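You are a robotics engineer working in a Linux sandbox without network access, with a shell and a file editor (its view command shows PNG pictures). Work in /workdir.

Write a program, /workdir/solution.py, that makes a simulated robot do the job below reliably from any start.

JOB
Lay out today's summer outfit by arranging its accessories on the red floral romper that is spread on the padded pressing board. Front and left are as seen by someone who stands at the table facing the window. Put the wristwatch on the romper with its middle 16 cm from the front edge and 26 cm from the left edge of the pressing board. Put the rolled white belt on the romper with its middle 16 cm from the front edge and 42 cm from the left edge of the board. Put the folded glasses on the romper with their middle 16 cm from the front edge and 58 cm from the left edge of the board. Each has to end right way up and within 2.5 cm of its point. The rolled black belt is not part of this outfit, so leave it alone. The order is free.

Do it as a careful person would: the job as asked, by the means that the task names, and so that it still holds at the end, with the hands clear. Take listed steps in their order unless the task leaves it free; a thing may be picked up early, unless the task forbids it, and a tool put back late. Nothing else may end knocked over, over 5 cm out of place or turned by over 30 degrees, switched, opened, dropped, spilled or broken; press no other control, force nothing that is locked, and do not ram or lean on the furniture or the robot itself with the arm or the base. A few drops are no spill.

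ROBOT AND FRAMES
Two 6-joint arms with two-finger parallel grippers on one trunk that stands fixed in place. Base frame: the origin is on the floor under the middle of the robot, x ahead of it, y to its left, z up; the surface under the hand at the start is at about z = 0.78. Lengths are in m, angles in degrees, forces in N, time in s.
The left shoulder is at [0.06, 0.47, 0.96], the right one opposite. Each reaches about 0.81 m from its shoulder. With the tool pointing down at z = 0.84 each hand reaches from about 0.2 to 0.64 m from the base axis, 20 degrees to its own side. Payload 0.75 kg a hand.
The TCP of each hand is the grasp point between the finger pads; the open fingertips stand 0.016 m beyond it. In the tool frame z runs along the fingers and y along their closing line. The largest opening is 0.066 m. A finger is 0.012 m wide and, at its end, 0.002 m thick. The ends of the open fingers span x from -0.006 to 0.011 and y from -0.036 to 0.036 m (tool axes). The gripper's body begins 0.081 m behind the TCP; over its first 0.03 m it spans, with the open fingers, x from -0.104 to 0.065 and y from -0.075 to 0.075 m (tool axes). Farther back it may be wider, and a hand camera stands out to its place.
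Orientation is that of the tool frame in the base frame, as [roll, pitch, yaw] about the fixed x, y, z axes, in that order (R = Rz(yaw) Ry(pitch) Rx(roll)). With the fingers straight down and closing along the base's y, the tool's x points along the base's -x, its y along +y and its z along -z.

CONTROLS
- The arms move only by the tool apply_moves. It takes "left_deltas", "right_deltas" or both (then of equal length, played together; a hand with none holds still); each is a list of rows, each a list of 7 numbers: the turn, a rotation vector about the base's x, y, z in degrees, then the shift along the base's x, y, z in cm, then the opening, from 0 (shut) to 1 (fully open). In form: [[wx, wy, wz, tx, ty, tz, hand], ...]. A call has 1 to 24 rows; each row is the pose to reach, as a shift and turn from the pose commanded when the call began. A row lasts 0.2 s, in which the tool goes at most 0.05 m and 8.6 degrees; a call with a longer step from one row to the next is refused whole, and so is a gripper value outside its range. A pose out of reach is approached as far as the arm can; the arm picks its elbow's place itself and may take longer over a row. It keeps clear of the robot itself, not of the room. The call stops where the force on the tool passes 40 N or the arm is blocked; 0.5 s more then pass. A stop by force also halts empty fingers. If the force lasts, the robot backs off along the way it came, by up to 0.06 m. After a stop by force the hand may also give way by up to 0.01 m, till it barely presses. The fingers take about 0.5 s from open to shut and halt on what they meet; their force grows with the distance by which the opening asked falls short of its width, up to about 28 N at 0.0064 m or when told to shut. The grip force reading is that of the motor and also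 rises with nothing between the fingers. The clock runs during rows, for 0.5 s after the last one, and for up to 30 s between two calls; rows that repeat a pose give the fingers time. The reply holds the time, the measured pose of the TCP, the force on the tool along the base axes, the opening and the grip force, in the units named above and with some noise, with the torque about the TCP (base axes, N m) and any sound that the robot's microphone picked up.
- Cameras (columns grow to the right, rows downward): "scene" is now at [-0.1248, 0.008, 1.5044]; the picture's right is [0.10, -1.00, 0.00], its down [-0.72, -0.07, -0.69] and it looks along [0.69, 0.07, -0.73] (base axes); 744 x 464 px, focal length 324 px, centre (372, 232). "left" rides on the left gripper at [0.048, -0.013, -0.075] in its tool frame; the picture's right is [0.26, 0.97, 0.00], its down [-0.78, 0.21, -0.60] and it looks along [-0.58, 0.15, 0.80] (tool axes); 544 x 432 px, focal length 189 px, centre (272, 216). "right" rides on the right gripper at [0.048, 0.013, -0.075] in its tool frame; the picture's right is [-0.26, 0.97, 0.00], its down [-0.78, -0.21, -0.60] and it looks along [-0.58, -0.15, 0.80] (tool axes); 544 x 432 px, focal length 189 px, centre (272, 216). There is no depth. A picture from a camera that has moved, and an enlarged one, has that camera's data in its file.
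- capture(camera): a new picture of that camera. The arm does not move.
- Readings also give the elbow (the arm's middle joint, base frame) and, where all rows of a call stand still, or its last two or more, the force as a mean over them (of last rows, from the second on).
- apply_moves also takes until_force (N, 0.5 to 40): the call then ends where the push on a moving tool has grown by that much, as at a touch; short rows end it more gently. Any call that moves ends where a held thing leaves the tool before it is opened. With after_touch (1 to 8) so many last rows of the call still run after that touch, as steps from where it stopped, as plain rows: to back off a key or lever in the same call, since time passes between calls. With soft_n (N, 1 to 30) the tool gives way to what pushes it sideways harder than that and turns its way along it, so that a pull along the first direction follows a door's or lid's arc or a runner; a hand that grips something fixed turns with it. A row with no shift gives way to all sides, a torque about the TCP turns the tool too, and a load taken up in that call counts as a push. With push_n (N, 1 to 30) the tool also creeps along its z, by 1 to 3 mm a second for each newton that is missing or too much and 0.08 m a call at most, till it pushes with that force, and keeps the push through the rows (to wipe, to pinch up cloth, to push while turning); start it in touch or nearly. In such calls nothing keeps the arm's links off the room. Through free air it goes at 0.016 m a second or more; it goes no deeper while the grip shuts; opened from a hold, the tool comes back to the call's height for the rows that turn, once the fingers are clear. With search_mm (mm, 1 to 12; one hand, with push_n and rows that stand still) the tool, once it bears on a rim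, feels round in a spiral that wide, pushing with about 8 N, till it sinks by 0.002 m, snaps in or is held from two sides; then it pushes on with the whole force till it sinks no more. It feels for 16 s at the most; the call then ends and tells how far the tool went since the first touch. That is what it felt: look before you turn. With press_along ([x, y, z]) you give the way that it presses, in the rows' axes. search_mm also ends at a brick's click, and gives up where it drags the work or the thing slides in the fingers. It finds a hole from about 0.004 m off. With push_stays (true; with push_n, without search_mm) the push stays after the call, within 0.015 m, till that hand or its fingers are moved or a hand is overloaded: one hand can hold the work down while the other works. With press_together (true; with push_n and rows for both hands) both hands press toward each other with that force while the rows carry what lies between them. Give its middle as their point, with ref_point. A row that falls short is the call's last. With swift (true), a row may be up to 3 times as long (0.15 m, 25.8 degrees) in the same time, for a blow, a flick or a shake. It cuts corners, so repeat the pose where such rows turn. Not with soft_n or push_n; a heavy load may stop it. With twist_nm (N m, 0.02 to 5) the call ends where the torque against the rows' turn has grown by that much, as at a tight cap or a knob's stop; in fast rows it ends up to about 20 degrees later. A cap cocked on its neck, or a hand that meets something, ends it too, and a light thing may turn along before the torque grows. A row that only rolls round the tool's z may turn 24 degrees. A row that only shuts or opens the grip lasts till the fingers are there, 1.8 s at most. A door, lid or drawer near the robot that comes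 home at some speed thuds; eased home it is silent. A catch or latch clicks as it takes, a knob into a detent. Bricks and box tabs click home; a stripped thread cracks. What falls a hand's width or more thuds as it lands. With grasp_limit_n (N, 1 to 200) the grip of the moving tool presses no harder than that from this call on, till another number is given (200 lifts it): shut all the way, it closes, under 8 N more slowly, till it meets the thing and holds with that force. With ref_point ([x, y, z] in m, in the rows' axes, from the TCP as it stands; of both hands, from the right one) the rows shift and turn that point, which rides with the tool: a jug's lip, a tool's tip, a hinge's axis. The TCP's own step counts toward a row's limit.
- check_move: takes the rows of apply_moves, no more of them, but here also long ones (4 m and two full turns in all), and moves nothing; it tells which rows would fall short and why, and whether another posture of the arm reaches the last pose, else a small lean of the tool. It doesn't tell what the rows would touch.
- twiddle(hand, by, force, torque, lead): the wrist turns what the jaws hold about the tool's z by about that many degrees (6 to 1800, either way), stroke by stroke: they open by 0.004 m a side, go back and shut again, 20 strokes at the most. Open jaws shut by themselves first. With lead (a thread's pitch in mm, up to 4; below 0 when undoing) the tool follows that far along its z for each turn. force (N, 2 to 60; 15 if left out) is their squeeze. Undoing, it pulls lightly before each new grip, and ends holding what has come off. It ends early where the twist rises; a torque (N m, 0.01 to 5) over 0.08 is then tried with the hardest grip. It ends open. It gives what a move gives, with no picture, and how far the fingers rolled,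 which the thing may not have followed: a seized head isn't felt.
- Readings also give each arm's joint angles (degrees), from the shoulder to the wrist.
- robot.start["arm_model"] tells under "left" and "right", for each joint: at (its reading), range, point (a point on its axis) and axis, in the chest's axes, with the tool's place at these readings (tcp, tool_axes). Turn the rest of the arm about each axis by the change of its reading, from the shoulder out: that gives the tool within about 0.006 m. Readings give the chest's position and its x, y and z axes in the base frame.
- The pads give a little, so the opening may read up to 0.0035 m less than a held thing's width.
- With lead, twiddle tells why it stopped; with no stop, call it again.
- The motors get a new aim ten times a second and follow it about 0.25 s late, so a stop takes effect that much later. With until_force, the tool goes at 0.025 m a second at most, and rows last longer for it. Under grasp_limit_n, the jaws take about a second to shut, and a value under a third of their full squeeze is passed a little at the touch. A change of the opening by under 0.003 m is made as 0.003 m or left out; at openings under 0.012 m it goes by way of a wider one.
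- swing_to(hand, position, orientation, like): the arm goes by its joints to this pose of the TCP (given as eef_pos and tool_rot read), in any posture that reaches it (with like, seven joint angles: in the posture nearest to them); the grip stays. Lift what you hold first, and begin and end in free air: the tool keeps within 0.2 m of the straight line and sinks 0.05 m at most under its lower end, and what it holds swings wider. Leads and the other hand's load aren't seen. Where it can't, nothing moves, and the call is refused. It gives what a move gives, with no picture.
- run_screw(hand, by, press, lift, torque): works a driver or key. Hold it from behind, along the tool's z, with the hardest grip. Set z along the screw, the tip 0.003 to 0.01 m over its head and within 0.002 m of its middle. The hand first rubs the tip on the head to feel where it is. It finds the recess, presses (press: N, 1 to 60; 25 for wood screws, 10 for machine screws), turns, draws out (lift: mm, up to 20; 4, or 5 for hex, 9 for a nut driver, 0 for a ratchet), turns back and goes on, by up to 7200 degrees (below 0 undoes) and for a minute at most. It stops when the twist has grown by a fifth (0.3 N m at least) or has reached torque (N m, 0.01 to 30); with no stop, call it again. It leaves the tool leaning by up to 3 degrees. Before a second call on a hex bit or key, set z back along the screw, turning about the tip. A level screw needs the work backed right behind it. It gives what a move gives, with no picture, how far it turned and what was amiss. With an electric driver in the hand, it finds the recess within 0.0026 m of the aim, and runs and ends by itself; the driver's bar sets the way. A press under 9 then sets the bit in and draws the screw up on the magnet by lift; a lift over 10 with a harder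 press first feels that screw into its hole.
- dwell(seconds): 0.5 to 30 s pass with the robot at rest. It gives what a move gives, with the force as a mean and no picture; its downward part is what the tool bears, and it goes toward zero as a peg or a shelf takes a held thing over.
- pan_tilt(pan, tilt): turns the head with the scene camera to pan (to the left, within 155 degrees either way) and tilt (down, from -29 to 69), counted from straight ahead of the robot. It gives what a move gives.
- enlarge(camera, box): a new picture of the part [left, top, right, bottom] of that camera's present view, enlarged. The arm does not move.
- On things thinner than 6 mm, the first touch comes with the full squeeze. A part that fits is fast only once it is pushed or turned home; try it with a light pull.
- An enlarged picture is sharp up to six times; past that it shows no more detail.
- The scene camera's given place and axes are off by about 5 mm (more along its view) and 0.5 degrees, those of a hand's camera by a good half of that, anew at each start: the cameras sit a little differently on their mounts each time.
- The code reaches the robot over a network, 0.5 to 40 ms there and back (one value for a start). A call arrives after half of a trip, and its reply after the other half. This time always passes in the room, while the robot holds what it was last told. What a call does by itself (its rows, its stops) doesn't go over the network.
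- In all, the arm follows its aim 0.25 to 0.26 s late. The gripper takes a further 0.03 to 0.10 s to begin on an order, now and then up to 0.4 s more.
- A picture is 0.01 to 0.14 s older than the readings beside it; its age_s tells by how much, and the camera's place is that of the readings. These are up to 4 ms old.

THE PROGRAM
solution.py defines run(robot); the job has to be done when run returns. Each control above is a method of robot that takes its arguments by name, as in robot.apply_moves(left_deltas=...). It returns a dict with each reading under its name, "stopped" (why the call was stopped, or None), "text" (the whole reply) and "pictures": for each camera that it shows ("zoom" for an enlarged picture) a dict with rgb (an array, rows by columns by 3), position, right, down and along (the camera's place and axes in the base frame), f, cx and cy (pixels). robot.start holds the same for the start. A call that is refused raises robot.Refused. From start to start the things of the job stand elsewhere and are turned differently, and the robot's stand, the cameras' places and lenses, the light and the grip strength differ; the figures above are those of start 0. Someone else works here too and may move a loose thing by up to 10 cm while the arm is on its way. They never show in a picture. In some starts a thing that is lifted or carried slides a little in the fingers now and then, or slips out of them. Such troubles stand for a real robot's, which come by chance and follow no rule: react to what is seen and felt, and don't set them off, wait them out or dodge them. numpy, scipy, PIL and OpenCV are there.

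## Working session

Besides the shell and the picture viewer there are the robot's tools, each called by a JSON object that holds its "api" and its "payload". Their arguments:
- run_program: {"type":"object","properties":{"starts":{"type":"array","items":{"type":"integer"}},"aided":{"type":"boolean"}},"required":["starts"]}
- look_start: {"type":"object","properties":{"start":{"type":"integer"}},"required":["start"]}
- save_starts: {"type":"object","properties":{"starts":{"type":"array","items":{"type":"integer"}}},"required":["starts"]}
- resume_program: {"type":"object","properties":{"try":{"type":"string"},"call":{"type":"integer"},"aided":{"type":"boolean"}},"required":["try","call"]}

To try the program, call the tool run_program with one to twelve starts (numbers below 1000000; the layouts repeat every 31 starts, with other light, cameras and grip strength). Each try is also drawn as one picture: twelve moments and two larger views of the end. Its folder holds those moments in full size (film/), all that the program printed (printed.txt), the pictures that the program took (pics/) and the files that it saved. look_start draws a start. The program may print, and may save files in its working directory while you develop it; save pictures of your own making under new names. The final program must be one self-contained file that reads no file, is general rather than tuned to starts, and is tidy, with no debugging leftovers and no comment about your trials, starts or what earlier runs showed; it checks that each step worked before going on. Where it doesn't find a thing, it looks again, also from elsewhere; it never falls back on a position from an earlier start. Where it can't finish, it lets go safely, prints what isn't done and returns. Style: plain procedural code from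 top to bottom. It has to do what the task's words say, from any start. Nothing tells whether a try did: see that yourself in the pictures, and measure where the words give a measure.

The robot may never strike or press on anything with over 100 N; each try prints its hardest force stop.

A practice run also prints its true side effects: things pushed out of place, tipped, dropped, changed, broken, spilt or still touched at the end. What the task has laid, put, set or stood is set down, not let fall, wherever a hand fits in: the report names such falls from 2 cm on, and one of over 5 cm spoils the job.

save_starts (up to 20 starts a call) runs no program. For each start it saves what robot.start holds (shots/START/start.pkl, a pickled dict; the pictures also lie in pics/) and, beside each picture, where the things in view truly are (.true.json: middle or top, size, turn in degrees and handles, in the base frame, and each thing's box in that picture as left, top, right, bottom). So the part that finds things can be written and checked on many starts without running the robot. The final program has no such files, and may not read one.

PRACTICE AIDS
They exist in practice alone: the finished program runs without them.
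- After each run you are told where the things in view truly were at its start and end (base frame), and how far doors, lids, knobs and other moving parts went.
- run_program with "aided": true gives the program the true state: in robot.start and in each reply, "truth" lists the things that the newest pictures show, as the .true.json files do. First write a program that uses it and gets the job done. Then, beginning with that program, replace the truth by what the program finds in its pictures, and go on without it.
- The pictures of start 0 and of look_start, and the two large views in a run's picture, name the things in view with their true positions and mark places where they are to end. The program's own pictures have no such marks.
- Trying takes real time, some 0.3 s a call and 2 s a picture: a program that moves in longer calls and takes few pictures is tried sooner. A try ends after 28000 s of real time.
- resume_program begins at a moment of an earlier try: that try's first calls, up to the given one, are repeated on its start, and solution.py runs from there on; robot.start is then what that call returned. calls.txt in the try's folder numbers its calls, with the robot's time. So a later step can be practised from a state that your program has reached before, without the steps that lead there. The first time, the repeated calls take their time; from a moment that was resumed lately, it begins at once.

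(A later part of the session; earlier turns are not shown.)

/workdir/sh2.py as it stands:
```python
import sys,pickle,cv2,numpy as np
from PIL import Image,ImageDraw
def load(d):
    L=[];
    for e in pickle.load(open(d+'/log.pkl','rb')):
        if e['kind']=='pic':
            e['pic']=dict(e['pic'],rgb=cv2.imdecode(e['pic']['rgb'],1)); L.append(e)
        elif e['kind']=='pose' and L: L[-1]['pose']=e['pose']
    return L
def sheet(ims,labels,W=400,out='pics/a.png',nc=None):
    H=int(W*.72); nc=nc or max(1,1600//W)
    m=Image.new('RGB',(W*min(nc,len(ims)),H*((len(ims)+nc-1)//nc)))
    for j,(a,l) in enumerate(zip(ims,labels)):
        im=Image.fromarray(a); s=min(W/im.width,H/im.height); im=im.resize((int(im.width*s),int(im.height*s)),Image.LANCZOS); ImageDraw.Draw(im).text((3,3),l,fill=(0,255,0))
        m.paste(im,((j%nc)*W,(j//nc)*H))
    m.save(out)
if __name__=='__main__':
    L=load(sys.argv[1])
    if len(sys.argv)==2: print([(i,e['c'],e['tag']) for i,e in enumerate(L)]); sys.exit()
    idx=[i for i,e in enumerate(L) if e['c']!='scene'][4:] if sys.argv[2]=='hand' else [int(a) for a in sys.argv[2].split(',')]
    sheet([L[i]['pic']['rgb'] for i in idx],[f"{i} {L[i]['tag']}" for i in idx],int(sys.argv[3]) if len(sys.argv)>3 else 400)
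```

```bash
cd /workdir && head -150 runs/007_start9/log.txt | cut -c1-220
```

```text
    #1 pic 0 {'camera': 'left', 'box': [151, 107, 406, 254]}
> park left
    #2 t2 l cmd [-97.8 341.4  48.8] got [-94.4 337.6  54.4] at [0.3034, 0.4662, 1.0256] F[12.9, 0.1, 3.0] o 0.066 j6 83.4  
    #3 pic 1 {'camera': 'left', 'box': [151, 107, 406, 254]}
    #4 pic 2 {'camera': 'right', 'box': [135, 107, 392, 256]}
> park right
    #5 t5 r cmd [ -18.5 -315.2  -45.6] got [ -19.  -316.2  -44.5] at [0.2995, -0.471, 1.0211] F[11.6, -0.6, 5.8] o 0.066 j6 83.1  
    #6 pic 3 {'camera': 'right', 'box': [135, 107, 392, 256]}
    #8 pic 4 {'camera': 'scene'}
find_board: [ 0.4571 -0.07    0.78   -0.806 ] {'left': array([-0.0022, -0.0002, -0.0023]), 'right': array([ 0.0005, -0.0011, -0.0042]), 'scene': array([-0.0012,  0.0001,  0.0016])}
> survey 
    #9 pic 5 {'camera': 'scene', 'box': [102, 142, 401, 344]}
    #10 pic 6 {'camera': 'scene', 'box': [347, 135, 636, 327]}
    #11 pic 7 {'camera': 'scene', 'box': [198, 223, 362, 365]}
examine: watch at [0.272 0.153] -> watch m 0.70 [ 0.2756  0.1506  0.78   89.6125] vs true [-5.4 -0.4  1. ] yaw -0 tilt 1.0
    #12 pic 8 {'camera': 'scene', 'box': [339, 231, 457, 338]}
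examine: belt at [ 0.269 -0.082] -> belt m 1.04 [ 0.2759 -0.0826  0.78    0.0189] vs true [-6.5 -1.6  1. ] yaw 0 tilt 1.0
    #13 pic 9 {'camera': 'scene', 'box': [397, 210, 505, 296]}
examine: glasses at [ 0.344 -0.22 ] -> glasses m 0.48 [ 0.3499 -0.2228  0.78   -0.6961] vs true [-10.1  -3.8   0. ] yaw -1 tilt 0.0
    #14 pic 10 {'camera': 'scene', 'box': [458, 212, 595, 310]}
examine: black belt at [ 0.311 -0.391] -> black belt m 1.12 [  0.3191  -0.3983   0.78   359.0962] vs true [-11.3   0.4   1. ] yaw -1 tilt 1.0
survey: watch miss 349 belt miss 322 glasses miss 265 missing []
> lay_out watch
    #15 check 'every row is in reach'
make_plan: watch left point [0.     0.     0.0204] z [-0.6428  0.     -0.766 ] az -90 turn 40 strain 0.00 0.00 clear 114 56
> take left watch
    #16 t13 l cmd [ -26.4 -317.4 -119.8] got [ -31.6 -311.7 -119.6] at [0.2704, 0.1563, 0.9056] F[-7.3, 8.8, 3.7] o 0.054 j6 35.3  
    #17 t14 l cmd [  5.2  -5.7 -50.2] got [ 10.6  -9.7 -44.1] at [0.281, 0.1466, 0.8615] F[1.9, 0.0, 5.7] o 0.054 j6 30.8  
    #18 pic 11 {'camera': 'left', 'box': [0, 0, 544, 176]}
hand_look: watch m 0.22 None change None 
take: FAILED
> park left
    #19 t16 l cmd [-22.1  32.3  78.5] got [-23.6  32.2  68.6] at [0.2574, 0.1788, 0.9301] F[9.5, -8.4, -5.1] o 0.054 j6 38.7  
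    #20 t20 l cmd [ 42.6 291.2  89.9] got [ 41.3 287.1  93.4] at [0.2987, 0.4659, 1.0235] F[-9.4, 0.2, -6.7] o 0.054 j6 82.5  
> survey 
    #21 pic 12 {'camera': 'scene', 'box': [200, 222, 363, 363]}
examine: watch at [0.2756 0.1506] -> watch m 0.70 [ 0.2756  0.1507  0.78   89.9179] vs true [-5.4 -0.3  1. ] yaw -0 tilt 1.0
    #22 pic 13 {'camera': 'scene', 'box': [339, 229, 457, 335]}
examine: belt at [ 0.2759 -0.0826] -> belt m 1.03 [ 0.2759 -0.0826  0.78   -0.0718] vs true [-6.5 -1.6  1. ] yaw -0 tilt 1.0
    #23 pic 14 {'camera': 'scene', 'box': [398, 208, 505, 294]}
examine: glasses at [ 0.3499 -0.2228] -> glasses m 0.49 [ 0.35   -0.2228  0.78   -0.6217] vs true [-10.   -3.8   0. ] yaw -1 tilt 0.0
    #24 pic 15 {'camera': 'scene', 'box': [460, 209, 596, 307]}
examine: black belt at [ 0.3191 -0.3983] -> black belt m 1.12 [  0.3191  -0.3983   0.78   359.0881] vs true [-11.3   0.4   1. ] yaw -1 tilt 1.0
survey: watch miss 349 belt miss 322 glasses miss 265 missing []
> lay_out watch
    #25 check 'every row is in reach'
make_plan: watch left point [0.     0.     0.0204] z [-0.6428  0.     -0.766 ] az -90 turn 40 strain 0.00 0.00 clear 115 56
> take left watch
    #26 t26 l cmd [ -23.1 -315.2 -118.1] got [ -24.  -305.7 -117.3] at [0.2747, 0.1602, 0.9062] F[-8.0, 8.3, 2.7] o 0.054 j6 34.9  
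    #27 t27 l cmd [  0.9  -9.5 -50.8] got [  4.7 -14.4 -46.6] at [0.2794, 0.1458, 0.8596] F[1.8, 0.1, 4.8] o 0.054 j6 30.3  
    #28 pic 16 {'camera': 'left', 'box': [0, 0, 544, 178]}
hand_look: watch m 0.20 None change None 
take: FAILED
> park left
    #29 t28 l cmd [-21.9  32.4  80.4] got [-23.4  31.1  70.3] at [0.256, 0.1769, 0.9299] F[8.9, -7.9, -4.4] o 0.054 j6 38.3  
    #30 t32 l cmd [ 44.  293.1  90.1] got [ 40.2 292.   95.8] at [0.2962, 0.4689, 1.0257] F[-9.9, -2.0, -7.5] o 0.054 j6 83.2  
> survey 
    #31 pic 17 {'camera': 'scene', 'box': [200, 222, 363, 363]}
examine: watch at [0.2756 0.1507] -> watch m 0.70 [ 0.2756  0.1506  0.78   89.9275] vs true [-5.4 -0.4  1. ] yaw -0 tilt 1.0
    #32 pic 18 {'camera': 'scene', 'box': [339, 229, 457, 335]}
examine: belt at [ 0.2759 -0.0826] -> belt m 1.03 [ 0.2759 -0.0826  0.78   -0.073 ] vs true [-6.5 -1.6  1. ] yaw -0 tilt 1.0
    #33 pic 19 {'camera': 'scene', 'box': [398, 208, 505, 294]}
examine: glasses at [ 0.35   -0.2228] -> glasses m 0.49 [ 0.35   -0.2228  0.78   -0.6044] vs true [-10.   -3.8   0. ] yaw -1 tilt 0.0
    #34 pic 20 {'camera': 'scene', 'box': [460, 209, 596, 307]}
examine: black belt at [ 0.3191 -0.3983] -> black belt m 1.12 [  0.3191  -0.3983   0.78   359.0891] vs true [-11.3   0.4   1. ] yaw -1 tilt 1.0
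survey: watch miss 349 belt miss 322 glasses miss 265 missing []
> lay_out watch
    #35 check 'every row is in reach'
make_plan: watch left point [0.     0.     0.0204] z [-0.6428  0.     -0.766 ] az -90 turn 40 strain 0.00 0.00 clear 115 56
> take left watch
    #36 t38 l cmd [ -20.6 -318.3 -120.3] got [ -22.  -312.7 -119.6] at [0.2742, 0.1562, 0.9061] F[-7.0, 9.4, 2.6] o 0.054 j6 34.6  
    #37 t39 l cmd [  1.4  -5.6 -50.7] got [  7.2 -11.  -45.7] at [0.2814, 0.1452, 0.8604] F[2.5, 0.1, 5.9] o 0.054 j6 30.3  
    #38 pic 21 {'camera': 'left', 'box': [0, 0, 544, 177]}
hand_look: watch m 0.21 None change None 
take: FAILED
> park left
    #39 t40 l cmd [-22.1  32.5  79.6] got [-20.9  33.   69.3] at [0.2605, 0.1782, 0.9297] F[8.6, -10.4, -4.8] o 0.054 j6 38.6  
    #40 t44 l cmd [ 39.5 291.8  90.3] got [ 36.7 290.4  95. ] at [0.2972, 0.4686, 1.0247] F[-9.9, -1.0, -7.4] o 0.054 j6 83.0  
> survey 
    #41 pic 22 {'camera': 'scene', 'box': [200, 222, 363, 363]}
examine: watch at [0.2756 0.1506] -> watch m 0.70 [ 0.2756  0.1506  0.78   89.9262] vs true [-5.4 -0.4  1. ] yaw -0 tilt 1.0
    #42 pic 23 {'camera': 'scene', 'box': [339, 229, 457, 335]}
examine: belt at [ 0.2759 -0.0826] -> belt m 1.03 [ 0.2759 -0.0826  0.78   -0.0543] vs true [-6.5 -1.6  1. ] yaw -0 tilt 1.0
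    #43 pic 24 {'camera': 'scene', 'box': [398, 208, 505, 294]}
examine: glasses at [ 0.35   -0.2228] -> glasses m 0.49 [ 0.35   -0.2228  0.78   -0.6123] vs true [-10.   -3.8   0. ] yaw -1 tilt 0.0
    #44 pic 25 {'camera': 'scene', 'box': [460, 209, 596, 307]}
examine: black belt at [ 0.3191 -0.3983] -> black belt m 1.12 [ 0.3191 -0.3983  0.78   -0.9043] vs true [-11.3   0.4   1. ] yaw -1 tilt 1.0
survey: watch miss 349 belt miss 322 glasses miss 265 missing []
> lay_out watch
    #45 check 'every row is in reach'
make_plan: watch left point [0.     0.     0.0204] z [-0.6428  0.     -0.766 ] az -90 turn 40 strain 0.00 0.00 clear 115 56
> take left watch
    #46 t51 l cmd [ -21.6 -318.  -119.3] got [ -23.9 -311.1 -120.5] at [0.2733, 0.1575, 0.9042] F[-8.1, 7.4, 1.9] o 0.054 j6 34.5  
    #47 t52 l cmd [  2.3  -6.9 -48.8] got [  5.2 -11.9 -43. ] at [0.2785, 0.1456, 0.8612] F[3.0, -0.3, 5.6] o 0.054 j6 29.8  
    #48 pic 26 {'camera': 'left', 'box': [0, 0, 544, 177]}
hand_look: watch m 0.21 None change None 
take: FAILED
> park left
    #49 t53 l cmd [-21.8  32.4  78.8] got [-21.7  30.4  69. ] at [0.2568, 0.176, 0.9302] F[8.3, -9.6, -4.0] o 0.054 j6 37.9  
    #50 t57 l cmd [ 43.2 294.   89.8] got [ 41.9 294.8  96.3] at [0.2987, 0.4708, 1.0265] F[-10.1, -0.8, -7.9] o 0.054 j6 83.1  
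> survey 
    #51 pic 27 {'camera': 'scene', 'box': [200, 222, 363, 363]}
examine: watch at [0.2756 0.1506] -> watch m 0.70 [ 0.2756  0.1507  0.78   89.8377] vs true [-5.4 -0.3  1. ] yaw -0 tilt 1.0
    #52 pic 28 {'camera': 'scene', 'box': [339, 229, 457, 335]}
examine: belt at [ 0.2759 -0.0826] -> belt m 1.02 [ 0.2759 -0.0826  0.78   -0.0795] vs true [-6.5 -1.7  1. ] yaw -0 tilt 1.0
    #53 pic 29 {'camera': 'scene', 'box': [398, 208, 505, 294]}
examine: glasses at [ 0.35   -0.2228] -> glasses m 0.49 [ 0.3501 -0.2228  0.78   -0.6189] vs true [-9.9 -3.8  0. ] yaw -1 tilt 0.0
    #54 pic 30 {'camera': 'scene', 'box': [460, 209, 596, 307]}
examine: black belt at [ 0.3191 -0.3983] -> black belt m 1.12 [  0.3191  -0.3983   0.78   359.0638] vs true [-11.3   0.4   1. ] yaw -1 tilt 1.0
survey: watch miss 349 belt miss 322 glasses miss 265 missing []
> lay_out watch
    #55 check 'every row is in reach'
make_plan: watch left point [0.     0.     0.0204] z [-0.6428  0.     -0.766 ] az -90 turn 40 strain 0.00 0.00 clear 114 56
> take left watch
    #56 t63 l cmd [ -23.1 -320.1 -121.1] got [ -22.7 -315.  -123. ] at [0.276, 0.1558, 0.9035] F[-7.7, 7.6, 2.4] o 0.054 j6 34.7  
    #57 t64 l cmd [ -0.4  -5.1 -48.1] got [  4.   -8.5 -44.3] at [0.28, 0.1473, 0.8592] F[3.5, -0.1, 5.9] o 0.054 j6 30.3  
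    #58 pic 31 {'camera': 'left', 'box': [0, 0, 544, 179]}
hand_look: watch m 0.17 None change None 
take: FAILED
> park left
    #59 t65 l cmd [-22.   32.3  80.8] got [-24.4  32.   67.3] at [0.2556, 0.1793, 0.9265] F[8.7, -9.8, -4.2] o 0.054 j6 37.7  
    #60 t69 l cmd [ 44.4 290.7  93.5] got [ 41.5 288.3 105.7] at [0.2971, 0.4676, 1.0322] F[-9.4, -1.3, -8.1] o 0.054 j6 84.1  
> survey 
    #61 pic 32 {'camera': 'scene', 'box': [200, 222, 363, 363]}
examine: watch at [0.2756 0.1507] -> watch m 0.70 [ 0.2756  0.1507  0.78   89.9787] vs true [-5.4 -0.3  1. ] yaw -0 tilt 1.0
    #62 pic 33 {'camera': 'scene', 'box': [339, 229, 457, 335]}
examine: belt at [ 0.2759 -0.0826] -> belt m 1.03 [ 0.2759 -0.0826  0.78   -0.0849] vs true [-6.5 -1.7  1. ] yaw -0 tilt 1.0
    #63 pic 34 {'camera': 'scene', 'box': [398, 208, 505, 294]}
examine: glasses at [ 0.3501 -0.2228] -> glasses m 0.49 [ 0.3501 -0.2228  0.78   -0.6132] vs true [-9.9 -3.8  0. ] yaw -1 tilt 0.0
    #64 pic 35 {'camera': 'scene', 'box': [460, 209, 596, 307]}
examine: black belt at [ 0.3191 -0.3983] -> black belt m 1.12 [ 0.3191 -0.3983  0.78   -0.9233] vs true [-11.3   0.4   1. ] yaw -1 tilt 1.0
survey: watch miss 349 belt miss 322 glasses miss 265 missing []
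> lay_out watch
    #65 check 'every row is in reach'
make_plan: watch left point [0.     0.     0.0204] z [-0.6428  0.     -0.766 ] az -90 turn 40 strain 0.00 0.00 clear 115 56
> take left watch
    #66 t76 l cmd [ -21.5 -316.9 -126.8] got [ -20.7 -310.  -125.8] at [0.2764, 0.1576, 0.9064] F[-6.8, 7.0, 2.9] o 0.054 j6 34.8  
    #67 t76 l cmd [ -0.8  -6.9 -51. ] got [  0.5  -8.4 -45.9] at [0.2769, 0.1492, 0.8605] F[3.2, -0.5, 5.4] o 0.054 j6 30.0  
    #68 pic 36 {'camera': 'left', 'box': [0, 0, 544, 179]}
hand_look: watch m 0.87 [ 0.278   0.1619  0.7747 90.4518] change [ 2.5 11.2 -5.3  0.5] vs true [-3.  10.9 -4.3] yaw 0 tilt 1.0
    #69 t78 l cmd [  1.1  12.7 -40.4] got [  1.5  10.4 -41. ] at [0.2784, 0.1596, 0.8195] F[2.2, -1.0, 5.0] o 0.054 j6 29.7  
    #70 t78 l cmd [-0.4  2.3  0.6] got [-0.6  2.6 -1.9] at [0.2778, 0.1622, 0.8176] F[2.6, -3.1, 3.8] o 0.054 j6 29.6  
    #71 t79 l cmd [ 0.2 -0.3  2.5] got [-0.8  1.5 -1.6] at [0.277, 0.1637, 0.816] F[4.7, -3.7, -0.2] o 0.054 j6 29.2  
    #72 pic 37 {'camera': 'left', 'box': [212, 0, 544, 197]}
hand_look: watch m 0.83 [ 0.2743  0.1591  0.7716 90.6151] change [-3.7 -2.8 -3.   0.2] vs true [-6.7  8.1 -7.4] yaw 1 tilt 1.0
    #73 t80 l cmd [-2.7 -4.6  1. ] got [-3.3 -3.3  0. ] at [0.2737, 0.1604, 0.816] F[3.0, 0.5, -1.1] o 0.054 j6 29.0  
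    #74 pic 38 {'camera': 'left', 'box': [213, 0, 544, 194]}
hand_look: watch m 0.82 [ 0.2743  0.1595  0.7719 90.3435] change [-0.1  0.4  0.3 -0.3] vs true [-6.7  8.5 -7.1] yaw 0 tilt 1.0
    #75 t81 l cmd [ 0.6 -0.9 -5. ] got [ 2.5 -3.2  0.5] at [0.2762, 0.1572, 0.8165] F[0.8, 0.0, 6.2] o 0.054 j6 28.9  
    #76 t82 l cmd [-1.9  2.3 -5. ] got [-3.6  2.8 -7.3] at [0.2726, 0.16, 0.8092] F[-4.1, 2.0, 5.1] o 0.054 j6 28.9  
```

View /workdir/runs/007_start9/film.png

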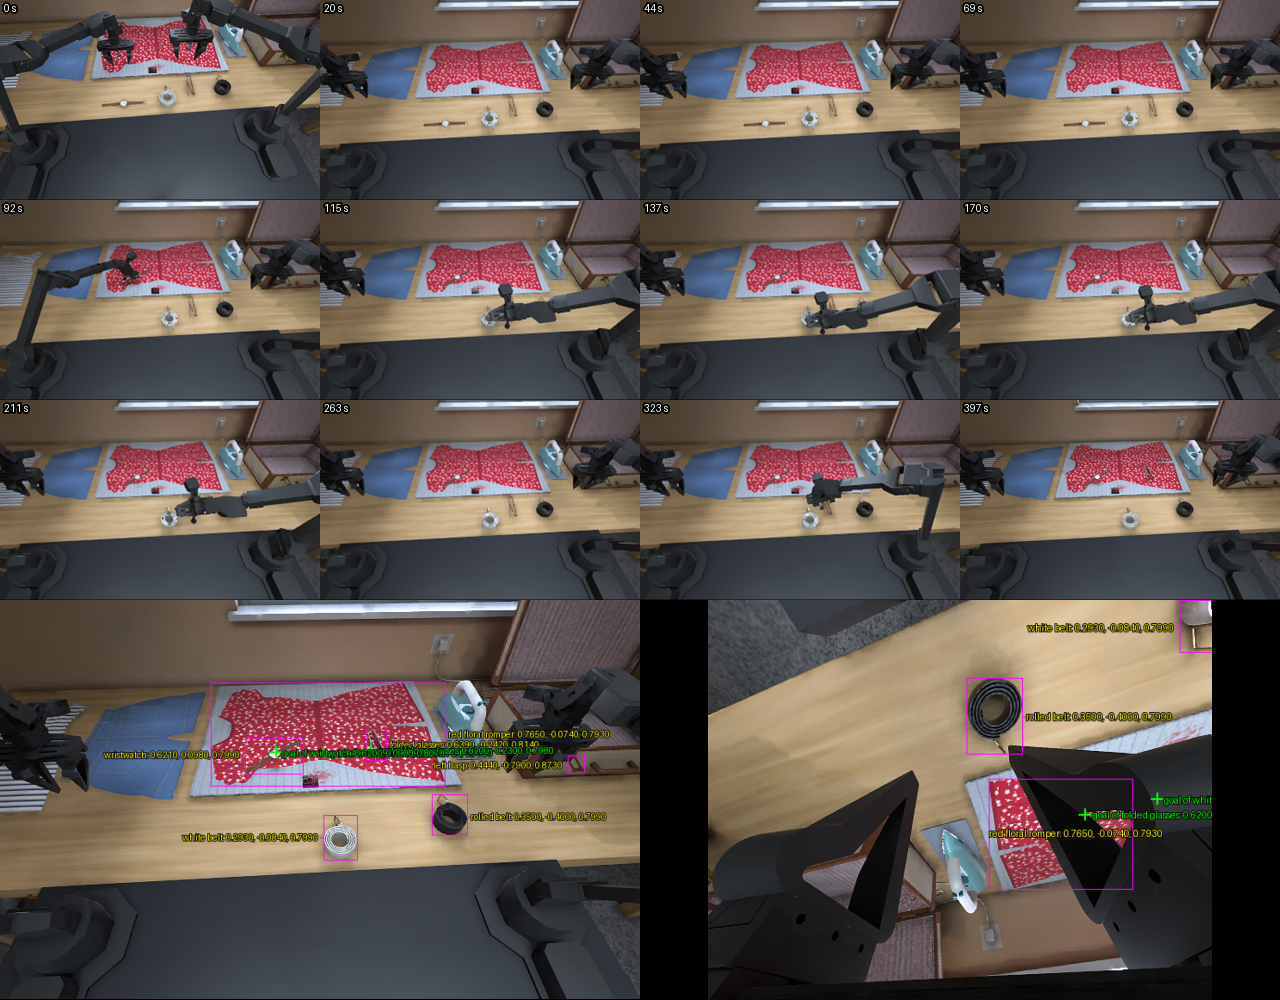

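```bash
cd /workdir && sed -n '150,400p' runs/007_start9/log.txt | grep -v "'scene'" | cut -c1-190 | head -130; python sh2.py runs/007_start9 | tr ')' '\n' | grep -v scene | tr '\n' ' ' | sed 's/hand_look//g; s/left//g; s/right//g' | tr -d "',(" | cut -c1-1200
```

```text
    #76 t82 l cmd [-1.9  2.3 -5. ] got [-3.6  2.8 -7.3] at [0.2726, 0.16, 0.8092] F[-4.1, 2.0, 5.1] o 0.054 j6 28.9  
    #77 t82 l cmd [ 1.7 -0.5 -5. ] got [ 0.4 -0.8 -5.5] at [0.273, 0.1592, 0.8037] F[-4.7, 3.2, 5.5] o 0.054 j6 29.2  
    #78 t83 l cmd [ 1.3  0.3 -5. ] got [ 1.6 -0.2 -4.5] at [0.2746, 0.159, 0.7992] F[-4.3, 3.3, 6.5] o 0.054 j6 29.3  
    #79 t84 l cmd [-0.3  0.5 -5. ] got [ 0.1  0.1 -4.7] at [0.2747, 0.1591, 0.7945] F[-2.2, 2.0, 5.9] o 0.054 j6 29.3  
    #80 t85 l cmd [-0.4  0.4 -3.2] got [-1.8  1.8 -3.8] at [0.2729, 0.1609, 0.7907] F[-8.0, 3.3, 8.1] o 0.054 j6 29.5  
creep: True left [ 1.4 -1.4  1.6]
    #81 pic 39 {'camera': 'left', 'box': [199, 0, 544, 219]}
hand_look: watch m 0.54 [ 0.2721  0.1617  0.7722 90.7935] change [-2.1  2.2  0.4  0.5] vs true [-8.9 10.7 -6.8] yaw 1 tilt 1.0
    #82 t87 l cmd [0. 0. 0.] got [ 0.6  0.3 -0.1] at [0.2735, 0.1612, 0.7906] F[-7.6, 4.9, 6.9] o 0.0386 j6 29.8  
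take: ok width 0.0386 off [-1.4  0.5  2.1]
carrying_height: 0.816
    #83 t88 l cmd [-1.4  0.5 38.1] got [-1.9  0.1 29.2] at [0.2716, 0.1613, 0.8198] F[10.2, -6.9, -8.6] o 0.0386 j6 28.7  
    #84 t88 l cmd [0.5 0.4 8.9] got [0.5 0.1 8.6] at [0.2721, 0.1614, 0.8284] F[8.2, -9.8, -9.3] o 0.0386 j6 28.6  
    #85 t92 l cmd [343.7 -62.6   0.3] got [341.2 -60.    0.2] at [0.6133, 0.1014, 0.8286] F[-20.7, 11.5, 1.8] o 0.0386 j6 28.9  
    #86 t93 l cmd [ 2.5 -2.6  0.1] got [ 3.3 -3.9  0.2] at [0.6166, 0.0975, 0.8288] F[-20.8, 11.3, 2.3] o 0.0386 j6 30.2  
> set_down left watch
    #87 t94 l cmd [-0.8  1.3 -5. ] got [ 1.   0.7 -1.1] at [0.6176, 0.0982, 0.8277] F[-3.1, 1.4, 3.7] o 0.0386 j6 30.3  
    #88 t95 l cmd [-1.8  0.6 -5. ] got [ 0.   0.5 -4.4] at [0.6176, 0.0987, 0.8233] F[2.3, -2.4, 4.7] o 0.0386 j6 29.8  
    #89 t95 l cmd [-1.8  0.1 -5. ] got [-1.2  1.4 -4.7] at [0.6164, 0.1001, 0.8186] F[5.0, -2.7, 4.5] o 0.0386 j6 28.9  
    #90 t96 l cmd [-0.6 -1.3 -5. ] got [-0.9 -0.6 -5.2] at [0.6155, 0.0995, 0.8134] F[-19.2, 12.3, 4.3] o 0.0386 j6 28.8  
    #91 t97 l cmd [ 0.3 -0.7 -5. ] got [ 0.9 -0.9 -0.5] at [0.6164, 0.0986, 0.8129] F[-17.2, 9.7, 9.5] o 0.0386 j6 28.7  
    #92 t98 l cmd [-0.6  0.2 -5. ] got [ 1.2 -0.9  0.1] at [0.6176, 0.0977, 0.813] F[-5.7, 4.6, 9.4] o 0.0386 j6 28.1  
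creep: False left [ -1.8   1.1 -26.3]
> ease_off left
    #93 t98 l cmd [ 0.  0. 12.] got [-0.4  0.   0.1] at [0.6172, 0.0977, 0.8131] F[8.6, -4.7, 1.5] o 0.0386 j6 28.3  
    #94 t100 l cmd [0. 0. 0.] got [ 0.1 -0.9  0.7] at [0.6173, 0.0968, 0.8138] F[6.3, -3.1, 1.5] o 0.0535 j6 28.2  
> withdraw left watch
    #95 t101 l cmd [ 0.  0. 10.] got [-3.5  0.9  0. ] at [0.6138, 0.0977, 0.8138] F[3.5, -2.2, -1.5] o 0.0535 j6 29.5  
    #96 t101 l cmd [ 3.5 -0.9 10. ] got [-0.9 -1.   0.8] at [0.6129, 0.0967, 0.8146] F[15.7, -9.4, -4.3] o 0.0535 j6 29.9  
    #97 t102 l cmd [ 4.4  0.1 10. ] got [0.9 0.1 0.6] at [0.6138, 0.0968, 0.8152] F[7.5, -4.6, -6.1] o 0.0535 j6 29.6  
    #98 t103 l cmd [ 3.5  0.  10. ] got [3.6 1.2 5.2] at [0.6174, 0.098, 0.8204] F[2.8, -2.1, -8.1] o 0.0535 j6 29.2  
    #99 t104 l cmd [-0.1 -1.2 10. ] got [ 1.1 -1.7  9.1] at [0.6185, 0.0963, 0.8295] F[6.4, -2.3, -7.5] o 0.0535 j6 30.1  
    #100 t104 l cmd [-1.2  0.5 10. ] got [ 1.7 -0.2 13.3] at [0.6202, 0.0961, 0.8428] F[9.9, -5.9, -8.1] o 0.0535 j6 30.5  
creep: True left [-2.9  0.7 -4. ]
> park left
    #101 t106 l cmd [-56.   37.4  97.2] got [-49.6  35.3 108.1] at [0.5706, 0.1314, 0.9509] F[16.5, -9.9, -2.9] o 0.0535 j6 33.5  
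    #102 t109 l cmd [-270.6  338.6   69.1] got [-270.5  335.8   89.3] at [0.3001, 0.4672, 1.0402] F[11.9, -1.5, 3.7] o 0.0535 j6 85.0  
> survey 
examine: watch at [0.6193 0.0878] -> watch m 0.31 [  0.6104   0.0916   0.794  129.4133] vs true [-10.6  -6.4   1. ] yaw -1 tilt 1.0
examine: watch at [0.617 0.093] -> watch m 0.30 [  0.6103   0.0915   0.794  129.4728] vs true [-10.7  -6.5   1. ] yaw -1 tilt 1.0
examine: watch at [ 0.524 -0.274] -> watch m 0.14 [ 0.516  -0.2681  0.794  72.3944] vs true [-105.  -366.1    1. ] yaw -58 tilt 1.0
examine: watch at [ 0.692 -0.121] -> watch m 0.23 [ 0.6812 -0.1223  0.794  30.0479] vs true [  60.2 -220.3    1. ] yaw -100 tilt 1.0
examine: watch at [0.698 0.198] -> watch m 0.20 [ 0.6922  0.1981  0.794  31.133 ] vs true [ 71.2 100.1   1. ] yaw -99 tilt 1.0
examine: watch at [ 0.689 -0.28 ] -> watch m 0.22 [ 0.6804 -0.2757  0.794  30.9767] vs true [  59.4 -373.7    1. ] yaw -99 tilt 1.0
examine: belt at [ 0.2759 -0.0826] -> belt m 1.02 [ 0.2759 -0.0826  0.78   -0.0557] vs true [-6.5 -1.6  1. ] yaw -0 tilt 1.0
examine: glasses at [ 0.3501 -0.2228] -> glasses m 0.49 [ 0.35   -0.2228  0.78   -0.6312] vs true [-10.   -3.8   0. ] yaw -1 tilt 0.0
examine: black belt at [ 0.3191 -0.3983] -> black belt m 1.12 [ 0.3191 -0.3983  0.78   -0.9213] vs true [-11.3   0.4   1. ] yaw -1 tilt 1.0
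survey: belt miss 322 glasses miss 265 missing ['watch']
> lay_out belt
    #114 check 'every row is in reach'
make_plan: belt right point [ 0.0104 -0.0272  0.039 ] z [ 0.554   0.1485 -0.8192] az 15 turn 0 strain 0.00 0.03 clear 64 78
> take right belt
    #115 t115 r cmd [ -46.4  353.5 -102.8] got [ -43.9  346.5 -104.5] at [0.2544, -0.126, 0.9181] F[-3.3, -12.6, 0.3] o 0.048 j6 46.3  
    #116 t116 r cmd [ -2.5   7.  -48.3] got [ -1.3  14.9 -42.5] at [0.2531, -0.1111, 0.8756] F[0.8, 3.2, 5.6] o 0.048 j6 40.0  
    #117 pic 51 {'camera': 'right', 'box': [40, 0, 544, 207]}
hand_look: belt m 0.66 [ 0.2924 -0.0815  0.7819  2.4839] change [16.5  1.1  1.9  2.5] vs true [10.   0.3  2.9] yaw 2 tilt 1.0
    #118 t117 r cmd [ 33.4  -2.7 -28.4] got [ 31.3  -2.3 -27.8] at [0.2844, -0.1134, 0.8478] F[-1.5, 2.4, 6.3] o 0.048 j6 32.9  
    #119 t118 r cmd [ 2.1 -0.4 -0.6] got [ 1.5 -2.  -2.9] at [0.2859, -0.1154, 0.8449] F[-3.1, -2.9, 4.9] o 0.048 j6 32.7  
    #120 t119 r cmd [0.6 1.6 2.3] got [ 0.7 -0.2  0.3] at [0.2866, -0.1156, 0.8452] F[-0.8, -4.3, 2.4] o 0.048 j6 32.6  
    #121 pic 52 {'camera': 'right', 'box': [207, 0, 482, 214]}
hand_look: belt m 0.71 [ 0.2899 -0.0817  0.7803 14.4015] change [-2.5 -0.1 -1.7 11.9] vs true [7.2 4.3 1.3] yaw 14 tilt 1.0
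    #122 t120 r cmd [4.2 1.1 0.3] got [ 1.6  2.3 -9.7] at [0.2882, -0.1133, 0.8355] F[3.9, 13.9, -5.9] o 0.048 j6 23.9  
    #123 t121 r cmd [ 2.6 -1.2 10. ] got [ 3.6 -1.6 10.4] at [0.2918, -0.1149, 0.8459] F[4.0, 13.0, -7.5] o 0.048 j6 23.0  
    #124 pic 53 {'camera': 'right', 'box': [209, 0, 475, 210]}
hand_look: belt m 0.63 [ 0.2898 -0.0828  0.7789 12.8113] change [-0.1 -1.2 -1.4 -1.6] vs true [ 7.2  2.6 -0.1] yaw 13 tilt 1.0
    #125 t122 r cmd [ 0.4  0.5 -5.7] got [1.4 0.4 1.7] at [0.2932, -0.1145, 0.8476] F[1.8, 0.7, 1.1] o 0.048 j6 23.1  
    #126 t122 r cmd [-1.3 -0.  -6.9] got [-2.5 -1.  -3.9] at [0.2907, -0.1155, 0.8437] F[-3.0, -11.4, 3.4] o 0.048 j6 23.9  
    #127 t123 r cmd [ 2.1  1.4 -4.4] got [ 0.4  1.2 -4.7] at [0.2911, -0.1143, 0.839] F[-5.8, -12.1, 4.3] o 0.048 j6 24.0  
creep: False left [ 14.9   7.2 -21.1]
> ease_off right
    #128 t124 r cmd [ 0.  0. 12.] got [-1.1 -3.2 -2.1] at [0.29, -0.1175, 0.8369] F[-0.8, -2.6, -9.9] o 0.048 j6 24.7  
    #129 pic 54 {'camera': 'right', 'box': [216, 0, 487, 220]}
hand_look: belt m 0.53 [ 0.2891 -0.0826  0.7789 15.0282] change [-0.7  0.2  0.   2.2] vs true [ 6.3  3.5 -0.1] yaw 15 tilt 1.0
> withdraw right belt
    #130 t125 r cmd [-5.1 -2.7  8.2] got [-1.8  0.6 11.6] at [0.2882, -0.1169, 0.8485] F[4.7, 7.8, -7.5] o 0.048 j6 25.8  
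    #131 t126 r cmd [-8.5 -6.   5. ] got [-5.1 -4.4  6.7] at [0.2831, -0.1213, 0.8552] F[6.3, 12.1, -7.7] o 0.048 j6 26.5  
    #132 t126 r cmd [-8.1 -4.1  5.9] got [-9.4 -5.2  6.7] at [0.2737, -0.1265, 0.8619] F[5.8, 12.2, -7.3] o 0.048 j6 27.6  
creep: True left [0.1 0.4 1.2]
take: FAILED
> park right
    #133 t127 r cmd [-21.4 -34.3  78.1] got [-20.3 -30.5  80.2] at [0.2534, -0.157, 0.9421] F[4.3, 8.6, -3.8] o 0.048 j6 39.3  
    #134 t130 r cmd [  46.6 -313.    77.9] got [  42.1 -310.2   83.1] at [0.2955, -0.4672, 1.0252] F[-9.5, 0.2, -8.0] o 0.048 j6 82.8  
> survey 
examine: watch at [0.617 0.093] -> watch m 0.31 [  0.6103   0.0916   0.794  129.4733] vs true [-10.7  -6.4   1. ] yaw -1 tilt 1.0
examine: watch at [ 0.524 -0.274] -> watch m 0.14 [ 0.5161 -0.2682  0.794  72.4743] vs true [-104.9 -366.2    1. ] yaw -58 tilt 1.0
examine: watch at [ 0.689 -0.121] -> watch m 0.23 [ 0.6813 -0.1223  0.794  29.5886] vs true [  60.3 -220.3    1. ] yaw -100 tilt 1.0
examine: watch at [0.698 0.198] -> watch m 0.20 [ 0.6923  0.1982  0.794  31.2532] vs true [ 71.3 100.2   1. ] yaw -99 tilt 1.0
examine: watch at [ 0.686 -0.28 ] -> watch m 0.22 [ 0.6804 -0.2757  0.794  30.8832] vs true [  59.4 -373.7    1. ] yaw -99 tilt 1.0
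examine: belt at [ 0.2759 -0.0826] -> belt m 1.02 [ 0.2759 -0.0826  0.78   -0.0503] vs true [-6.5 -1.6  1. ] yaw -0 tilt 1.0
examine: glasses at [ 0.35   -0.2228] -> glasses m 0.49 [ 0.35   -0.2228  0.78   -0.6064] vs true [-10.   -3.8   0. ] yaw -1 tilt 0.0
examine: black belt at [ 0.3191 -0.3983] -> black belt m 1.12 [  0.3191  -0.3983   0.78   359.0755] vs true [-11.3   0.4   1. ] yaw -1 tilt 1.0
survey: belt miss 322 glasses miss 265 missing ['watch']
> lay_out belt
    #145 check 'every row is in reach'
make_plan: belt right point [ 0.0104 -0.0272  0.039 ] z [ 0.554   0.1485 -0.8192] az 15 turn 0 strain 0.00 0.03 clear 64 78
> take right belt
    #146 t136 r cmd [ -43.6  348.2 -105.4] got [ -41.   337.9 -102.9] at [0.2545, -0.1293, 0.9223] F[-3.4, -11.8, 1.4] o 0.048 j6 46.9  
    #147 t137 r cmd [ -2.6  10.3 -52.5] got [ -1.6  19.6 -48. ] at [0.2529, -0.1097, 0.8743] F[0.9, 3.5, 5.8] o 0.048 j6 40.1  
    #148 pic 65 {'camera': 'right', 'box': [34, 0, 544, 208]}
hand_look: belt m 0.63 [ 0.2922 -0.0814  0.7823  2.6051] change [16.3  1.3  2.3  2.7] vs true [9.9 0.5 3.3] yaw 3 tilt 1.0
    #149 t138 r cmd [ 33.5  -3.9 -26.8] got [ 30.   -4.4 -27.8] at [0.2829, -0.1141, 0.8465] F[-0.8, 3.7, 5.8] o 0.048 j6 32.3  
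    #150 t139 r cmd [3.5 0.5 1. ] got [ 3.8 -1.7 -2.6] at [0.2867, -0.1158, 0.8439] F[-1.7, -4.8, 4.3] o 0.048 j6 32.1  
    #151 t140 r cmd [-0.3  2.2  3.6] got [ 0.8 -0.8  1.5] at [0.2875, -0.1166, 0.8454] F[-2.9, -13.4, 2.2] o 0.048 j6 33.2  
    #152 pic 66 {'camera': 'right', 'box': [210, 0, 492, 213]}
hand_look: belt m 0.70 [ 0.2903 -0.0818  0.7798  3.1214] change [-2.  -0.4 -2.5  0.5] vs true [7.9 0.3 0.8] yaw 3 tilt 1.0
    #153 t141 r cmd [-2.8  2.5 -0.3] got [-1.3  3.2  0.2] at [0.2862, -0.1134, 0.8456] F[0.3, 0.1, 2.3] o 0.048 j6 32.4  
    #154 pic 67 {'camera': 'right', 'box': [200, 0, 477, 211]}
hand_look: belt m 0.70 [ 0.2901 -0.0818  0.7802 12.1224] change [-0.1 -0.1  0.4  9. ] vs true [7.5 3.3 1.2] yaw 12 tilt 1.0
    #155 t142 r cmd [ 3.5 -1.3 -0.2] got [ 1.4 -0.6 -9.5] at [0.2876, -0.114, 0.8361] F[4.5, 14.4, -5.9] o 0.048 j6 25.3  
    #156 t142 r cmd [ 2.1 -0.7  9.3] got [ 2.4 -0.9  9.3] at [0.29, -0.1149, 0.8454] F[4.3, 13.2, -7.2] o 0.048 j6 24.7  
    #157 pic 68 {'camera': 'right', 'box': [208, 0, 472, 212]}
hand_look: belt m 0.73 [ 0.29   -0.0823  0.7789  3.2805] change [-0.1 -0.5 -1.3 -8.8] vs true [ 7.6 -0.2 -0.1] yaw 3 tilt 1.0
    #158 t144 r cmd [-5.5  0.2 -1.2] got [-5.8 -2.1  6.4] at [0.2842, -0.117, 0.8518] F[-3.2, -12.6, 0.2] o 0.048 j6 31.6  
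    #159 t144 r cmd [ 0.3  2.3 -7.6] got [-0.7  3.  -5.2] at [0.2835, -0.114, 0.8466] F[-4.5, -13.3, 1.6] o 0.048 j6 31.9  
    #160 t145 r cmd [ 1.  -0.7 -2.4] got [ 1.  -0.7 -2.5] at [0.2845, -0.1147, 0.8441] F[-4.7, -10.3, 3.6] o 0.048 j6 32.1  
    #161 pic 69 {'camera': 'right', 'box': [202, 0, 475, 212]}
hand_look: belt m 0.69 [ 0.2905 -0.0812  0.7801 10.9235] change [0.4 1.1 1.1 7.6] vs true [7.9 3.5 1.1] yaw 11 tilt 1.0
    #162 t146 r cmd [4.8 0.7 1.2] got [ 6.   2.7 -4.8] at [0.2905, -0.112, 0.8393] F[2.6, 10.6, -2.7] o 0.048 j6 26.5  
    #163 t147 r cmd [-1.2 -2.   6. ] got [-1.  -2.7  1.7] at [0.2895, -0.1147, 0.841] F[4.7, 12.9, -8.5] o 0.048 j6 26.0  
    #164 t148 r cmd [-0.2  0.7  4.3] got [-0.4  0.2  3.5] at [0.2891, -0.1145, 0.8445] F[4.1, 13.3, -7.3] o 0.048 j6 25.9  
    #165 pic 70 {'camera': 'right', 'box': [208, 0, 473, 212]}
hand_look: belt m 0.72 [ 0.2902 -0.0819  0.779   2.9538] change [-0.2 -0.6 -1.1 -8. ] vs true [7.9 0.2 0. ] yaw 3 tilt 1.0
    #166 t149 r cmd [-4.5  0.3 -0.2] got [-4.  -1.   6.6] at [0.2851, -0.1155, 0.8511] F[-2.4, -11.5, 0.7] o 0.048 j6 31.7  
    #167 t150 r cmd [-0.5  1.3 -6.8] got [-0.6  1.7 -3.4] at [0.2845, -0.1138, 0.8477] F[-3.5, -12.4, 3.3] o 0.048 j6 32.9  
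    #168 t150 r cmd [ 0.1 -0.4 -3.4] got [-0.9 -0.4 -2.4] at [0.2836, -0.1142, 0.8453] F[-4.0, -12.6, 2.4] o 0.048 j6 32.9  
    #169 pic 71 {'camera': 'right', 'box': [203, 0, 471, 211]}
hand_look: belt m 0.70 [ 0.2907 -0.0813  0.7799  2.3965] change [ 0.5  0.6  0.8 -0.6] vs true [8.3 0.5 0.9] yaw 2 tilt 1.0
    #170 t151 r cmd [ 3.4  1.4 -3.6] got [ 3.7  0.1 -4. ] at [0.2873, -0.1141, 0.8413] F[-5.5, -11.2, 5.5] o 0.048 j6 32.2  
    #171 t152 r cmd [ 2.6  2.2 -3.9] got [ 2.7  1.7 -4.4] at [0.29, -0.1124, 0.8369] F[-5.2, -11.1, 4.7] o 0.048 j6 31.8  
    #172 t153 r cmd [ 2.8  1.4 -3.9] got [ 2.7  2.  -3.9] at [0.2927, -0.1104, 0.833] F[-4.9, -10.3, 5.3] o 0.048 j6 31.5  
[0    1    2    3    11    watch  16    watch  21    watch  26    watch  31    watch  36    watch  37    watch  38    watch  39    watch  51    belt  52    belt  53    belt  54    belt  65    belt  66    belt  67    belt  68    belt  69    belt  70    belt  71    belt  72    belt  83    belt  84    belt  85    belt  96    belt  97    belt  98    belt  99    belt  100    belt  111    belt  112    belt  113    belt  124    belt  125    belt  126    belt  137    glasses  138    glasses  152    glasses  153    glasses  154    glasses  165    glasses  166    glasses  167    glasses  178    glasses  179    glasses  180    glasses  196    glasses  212    glasses ] 
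```

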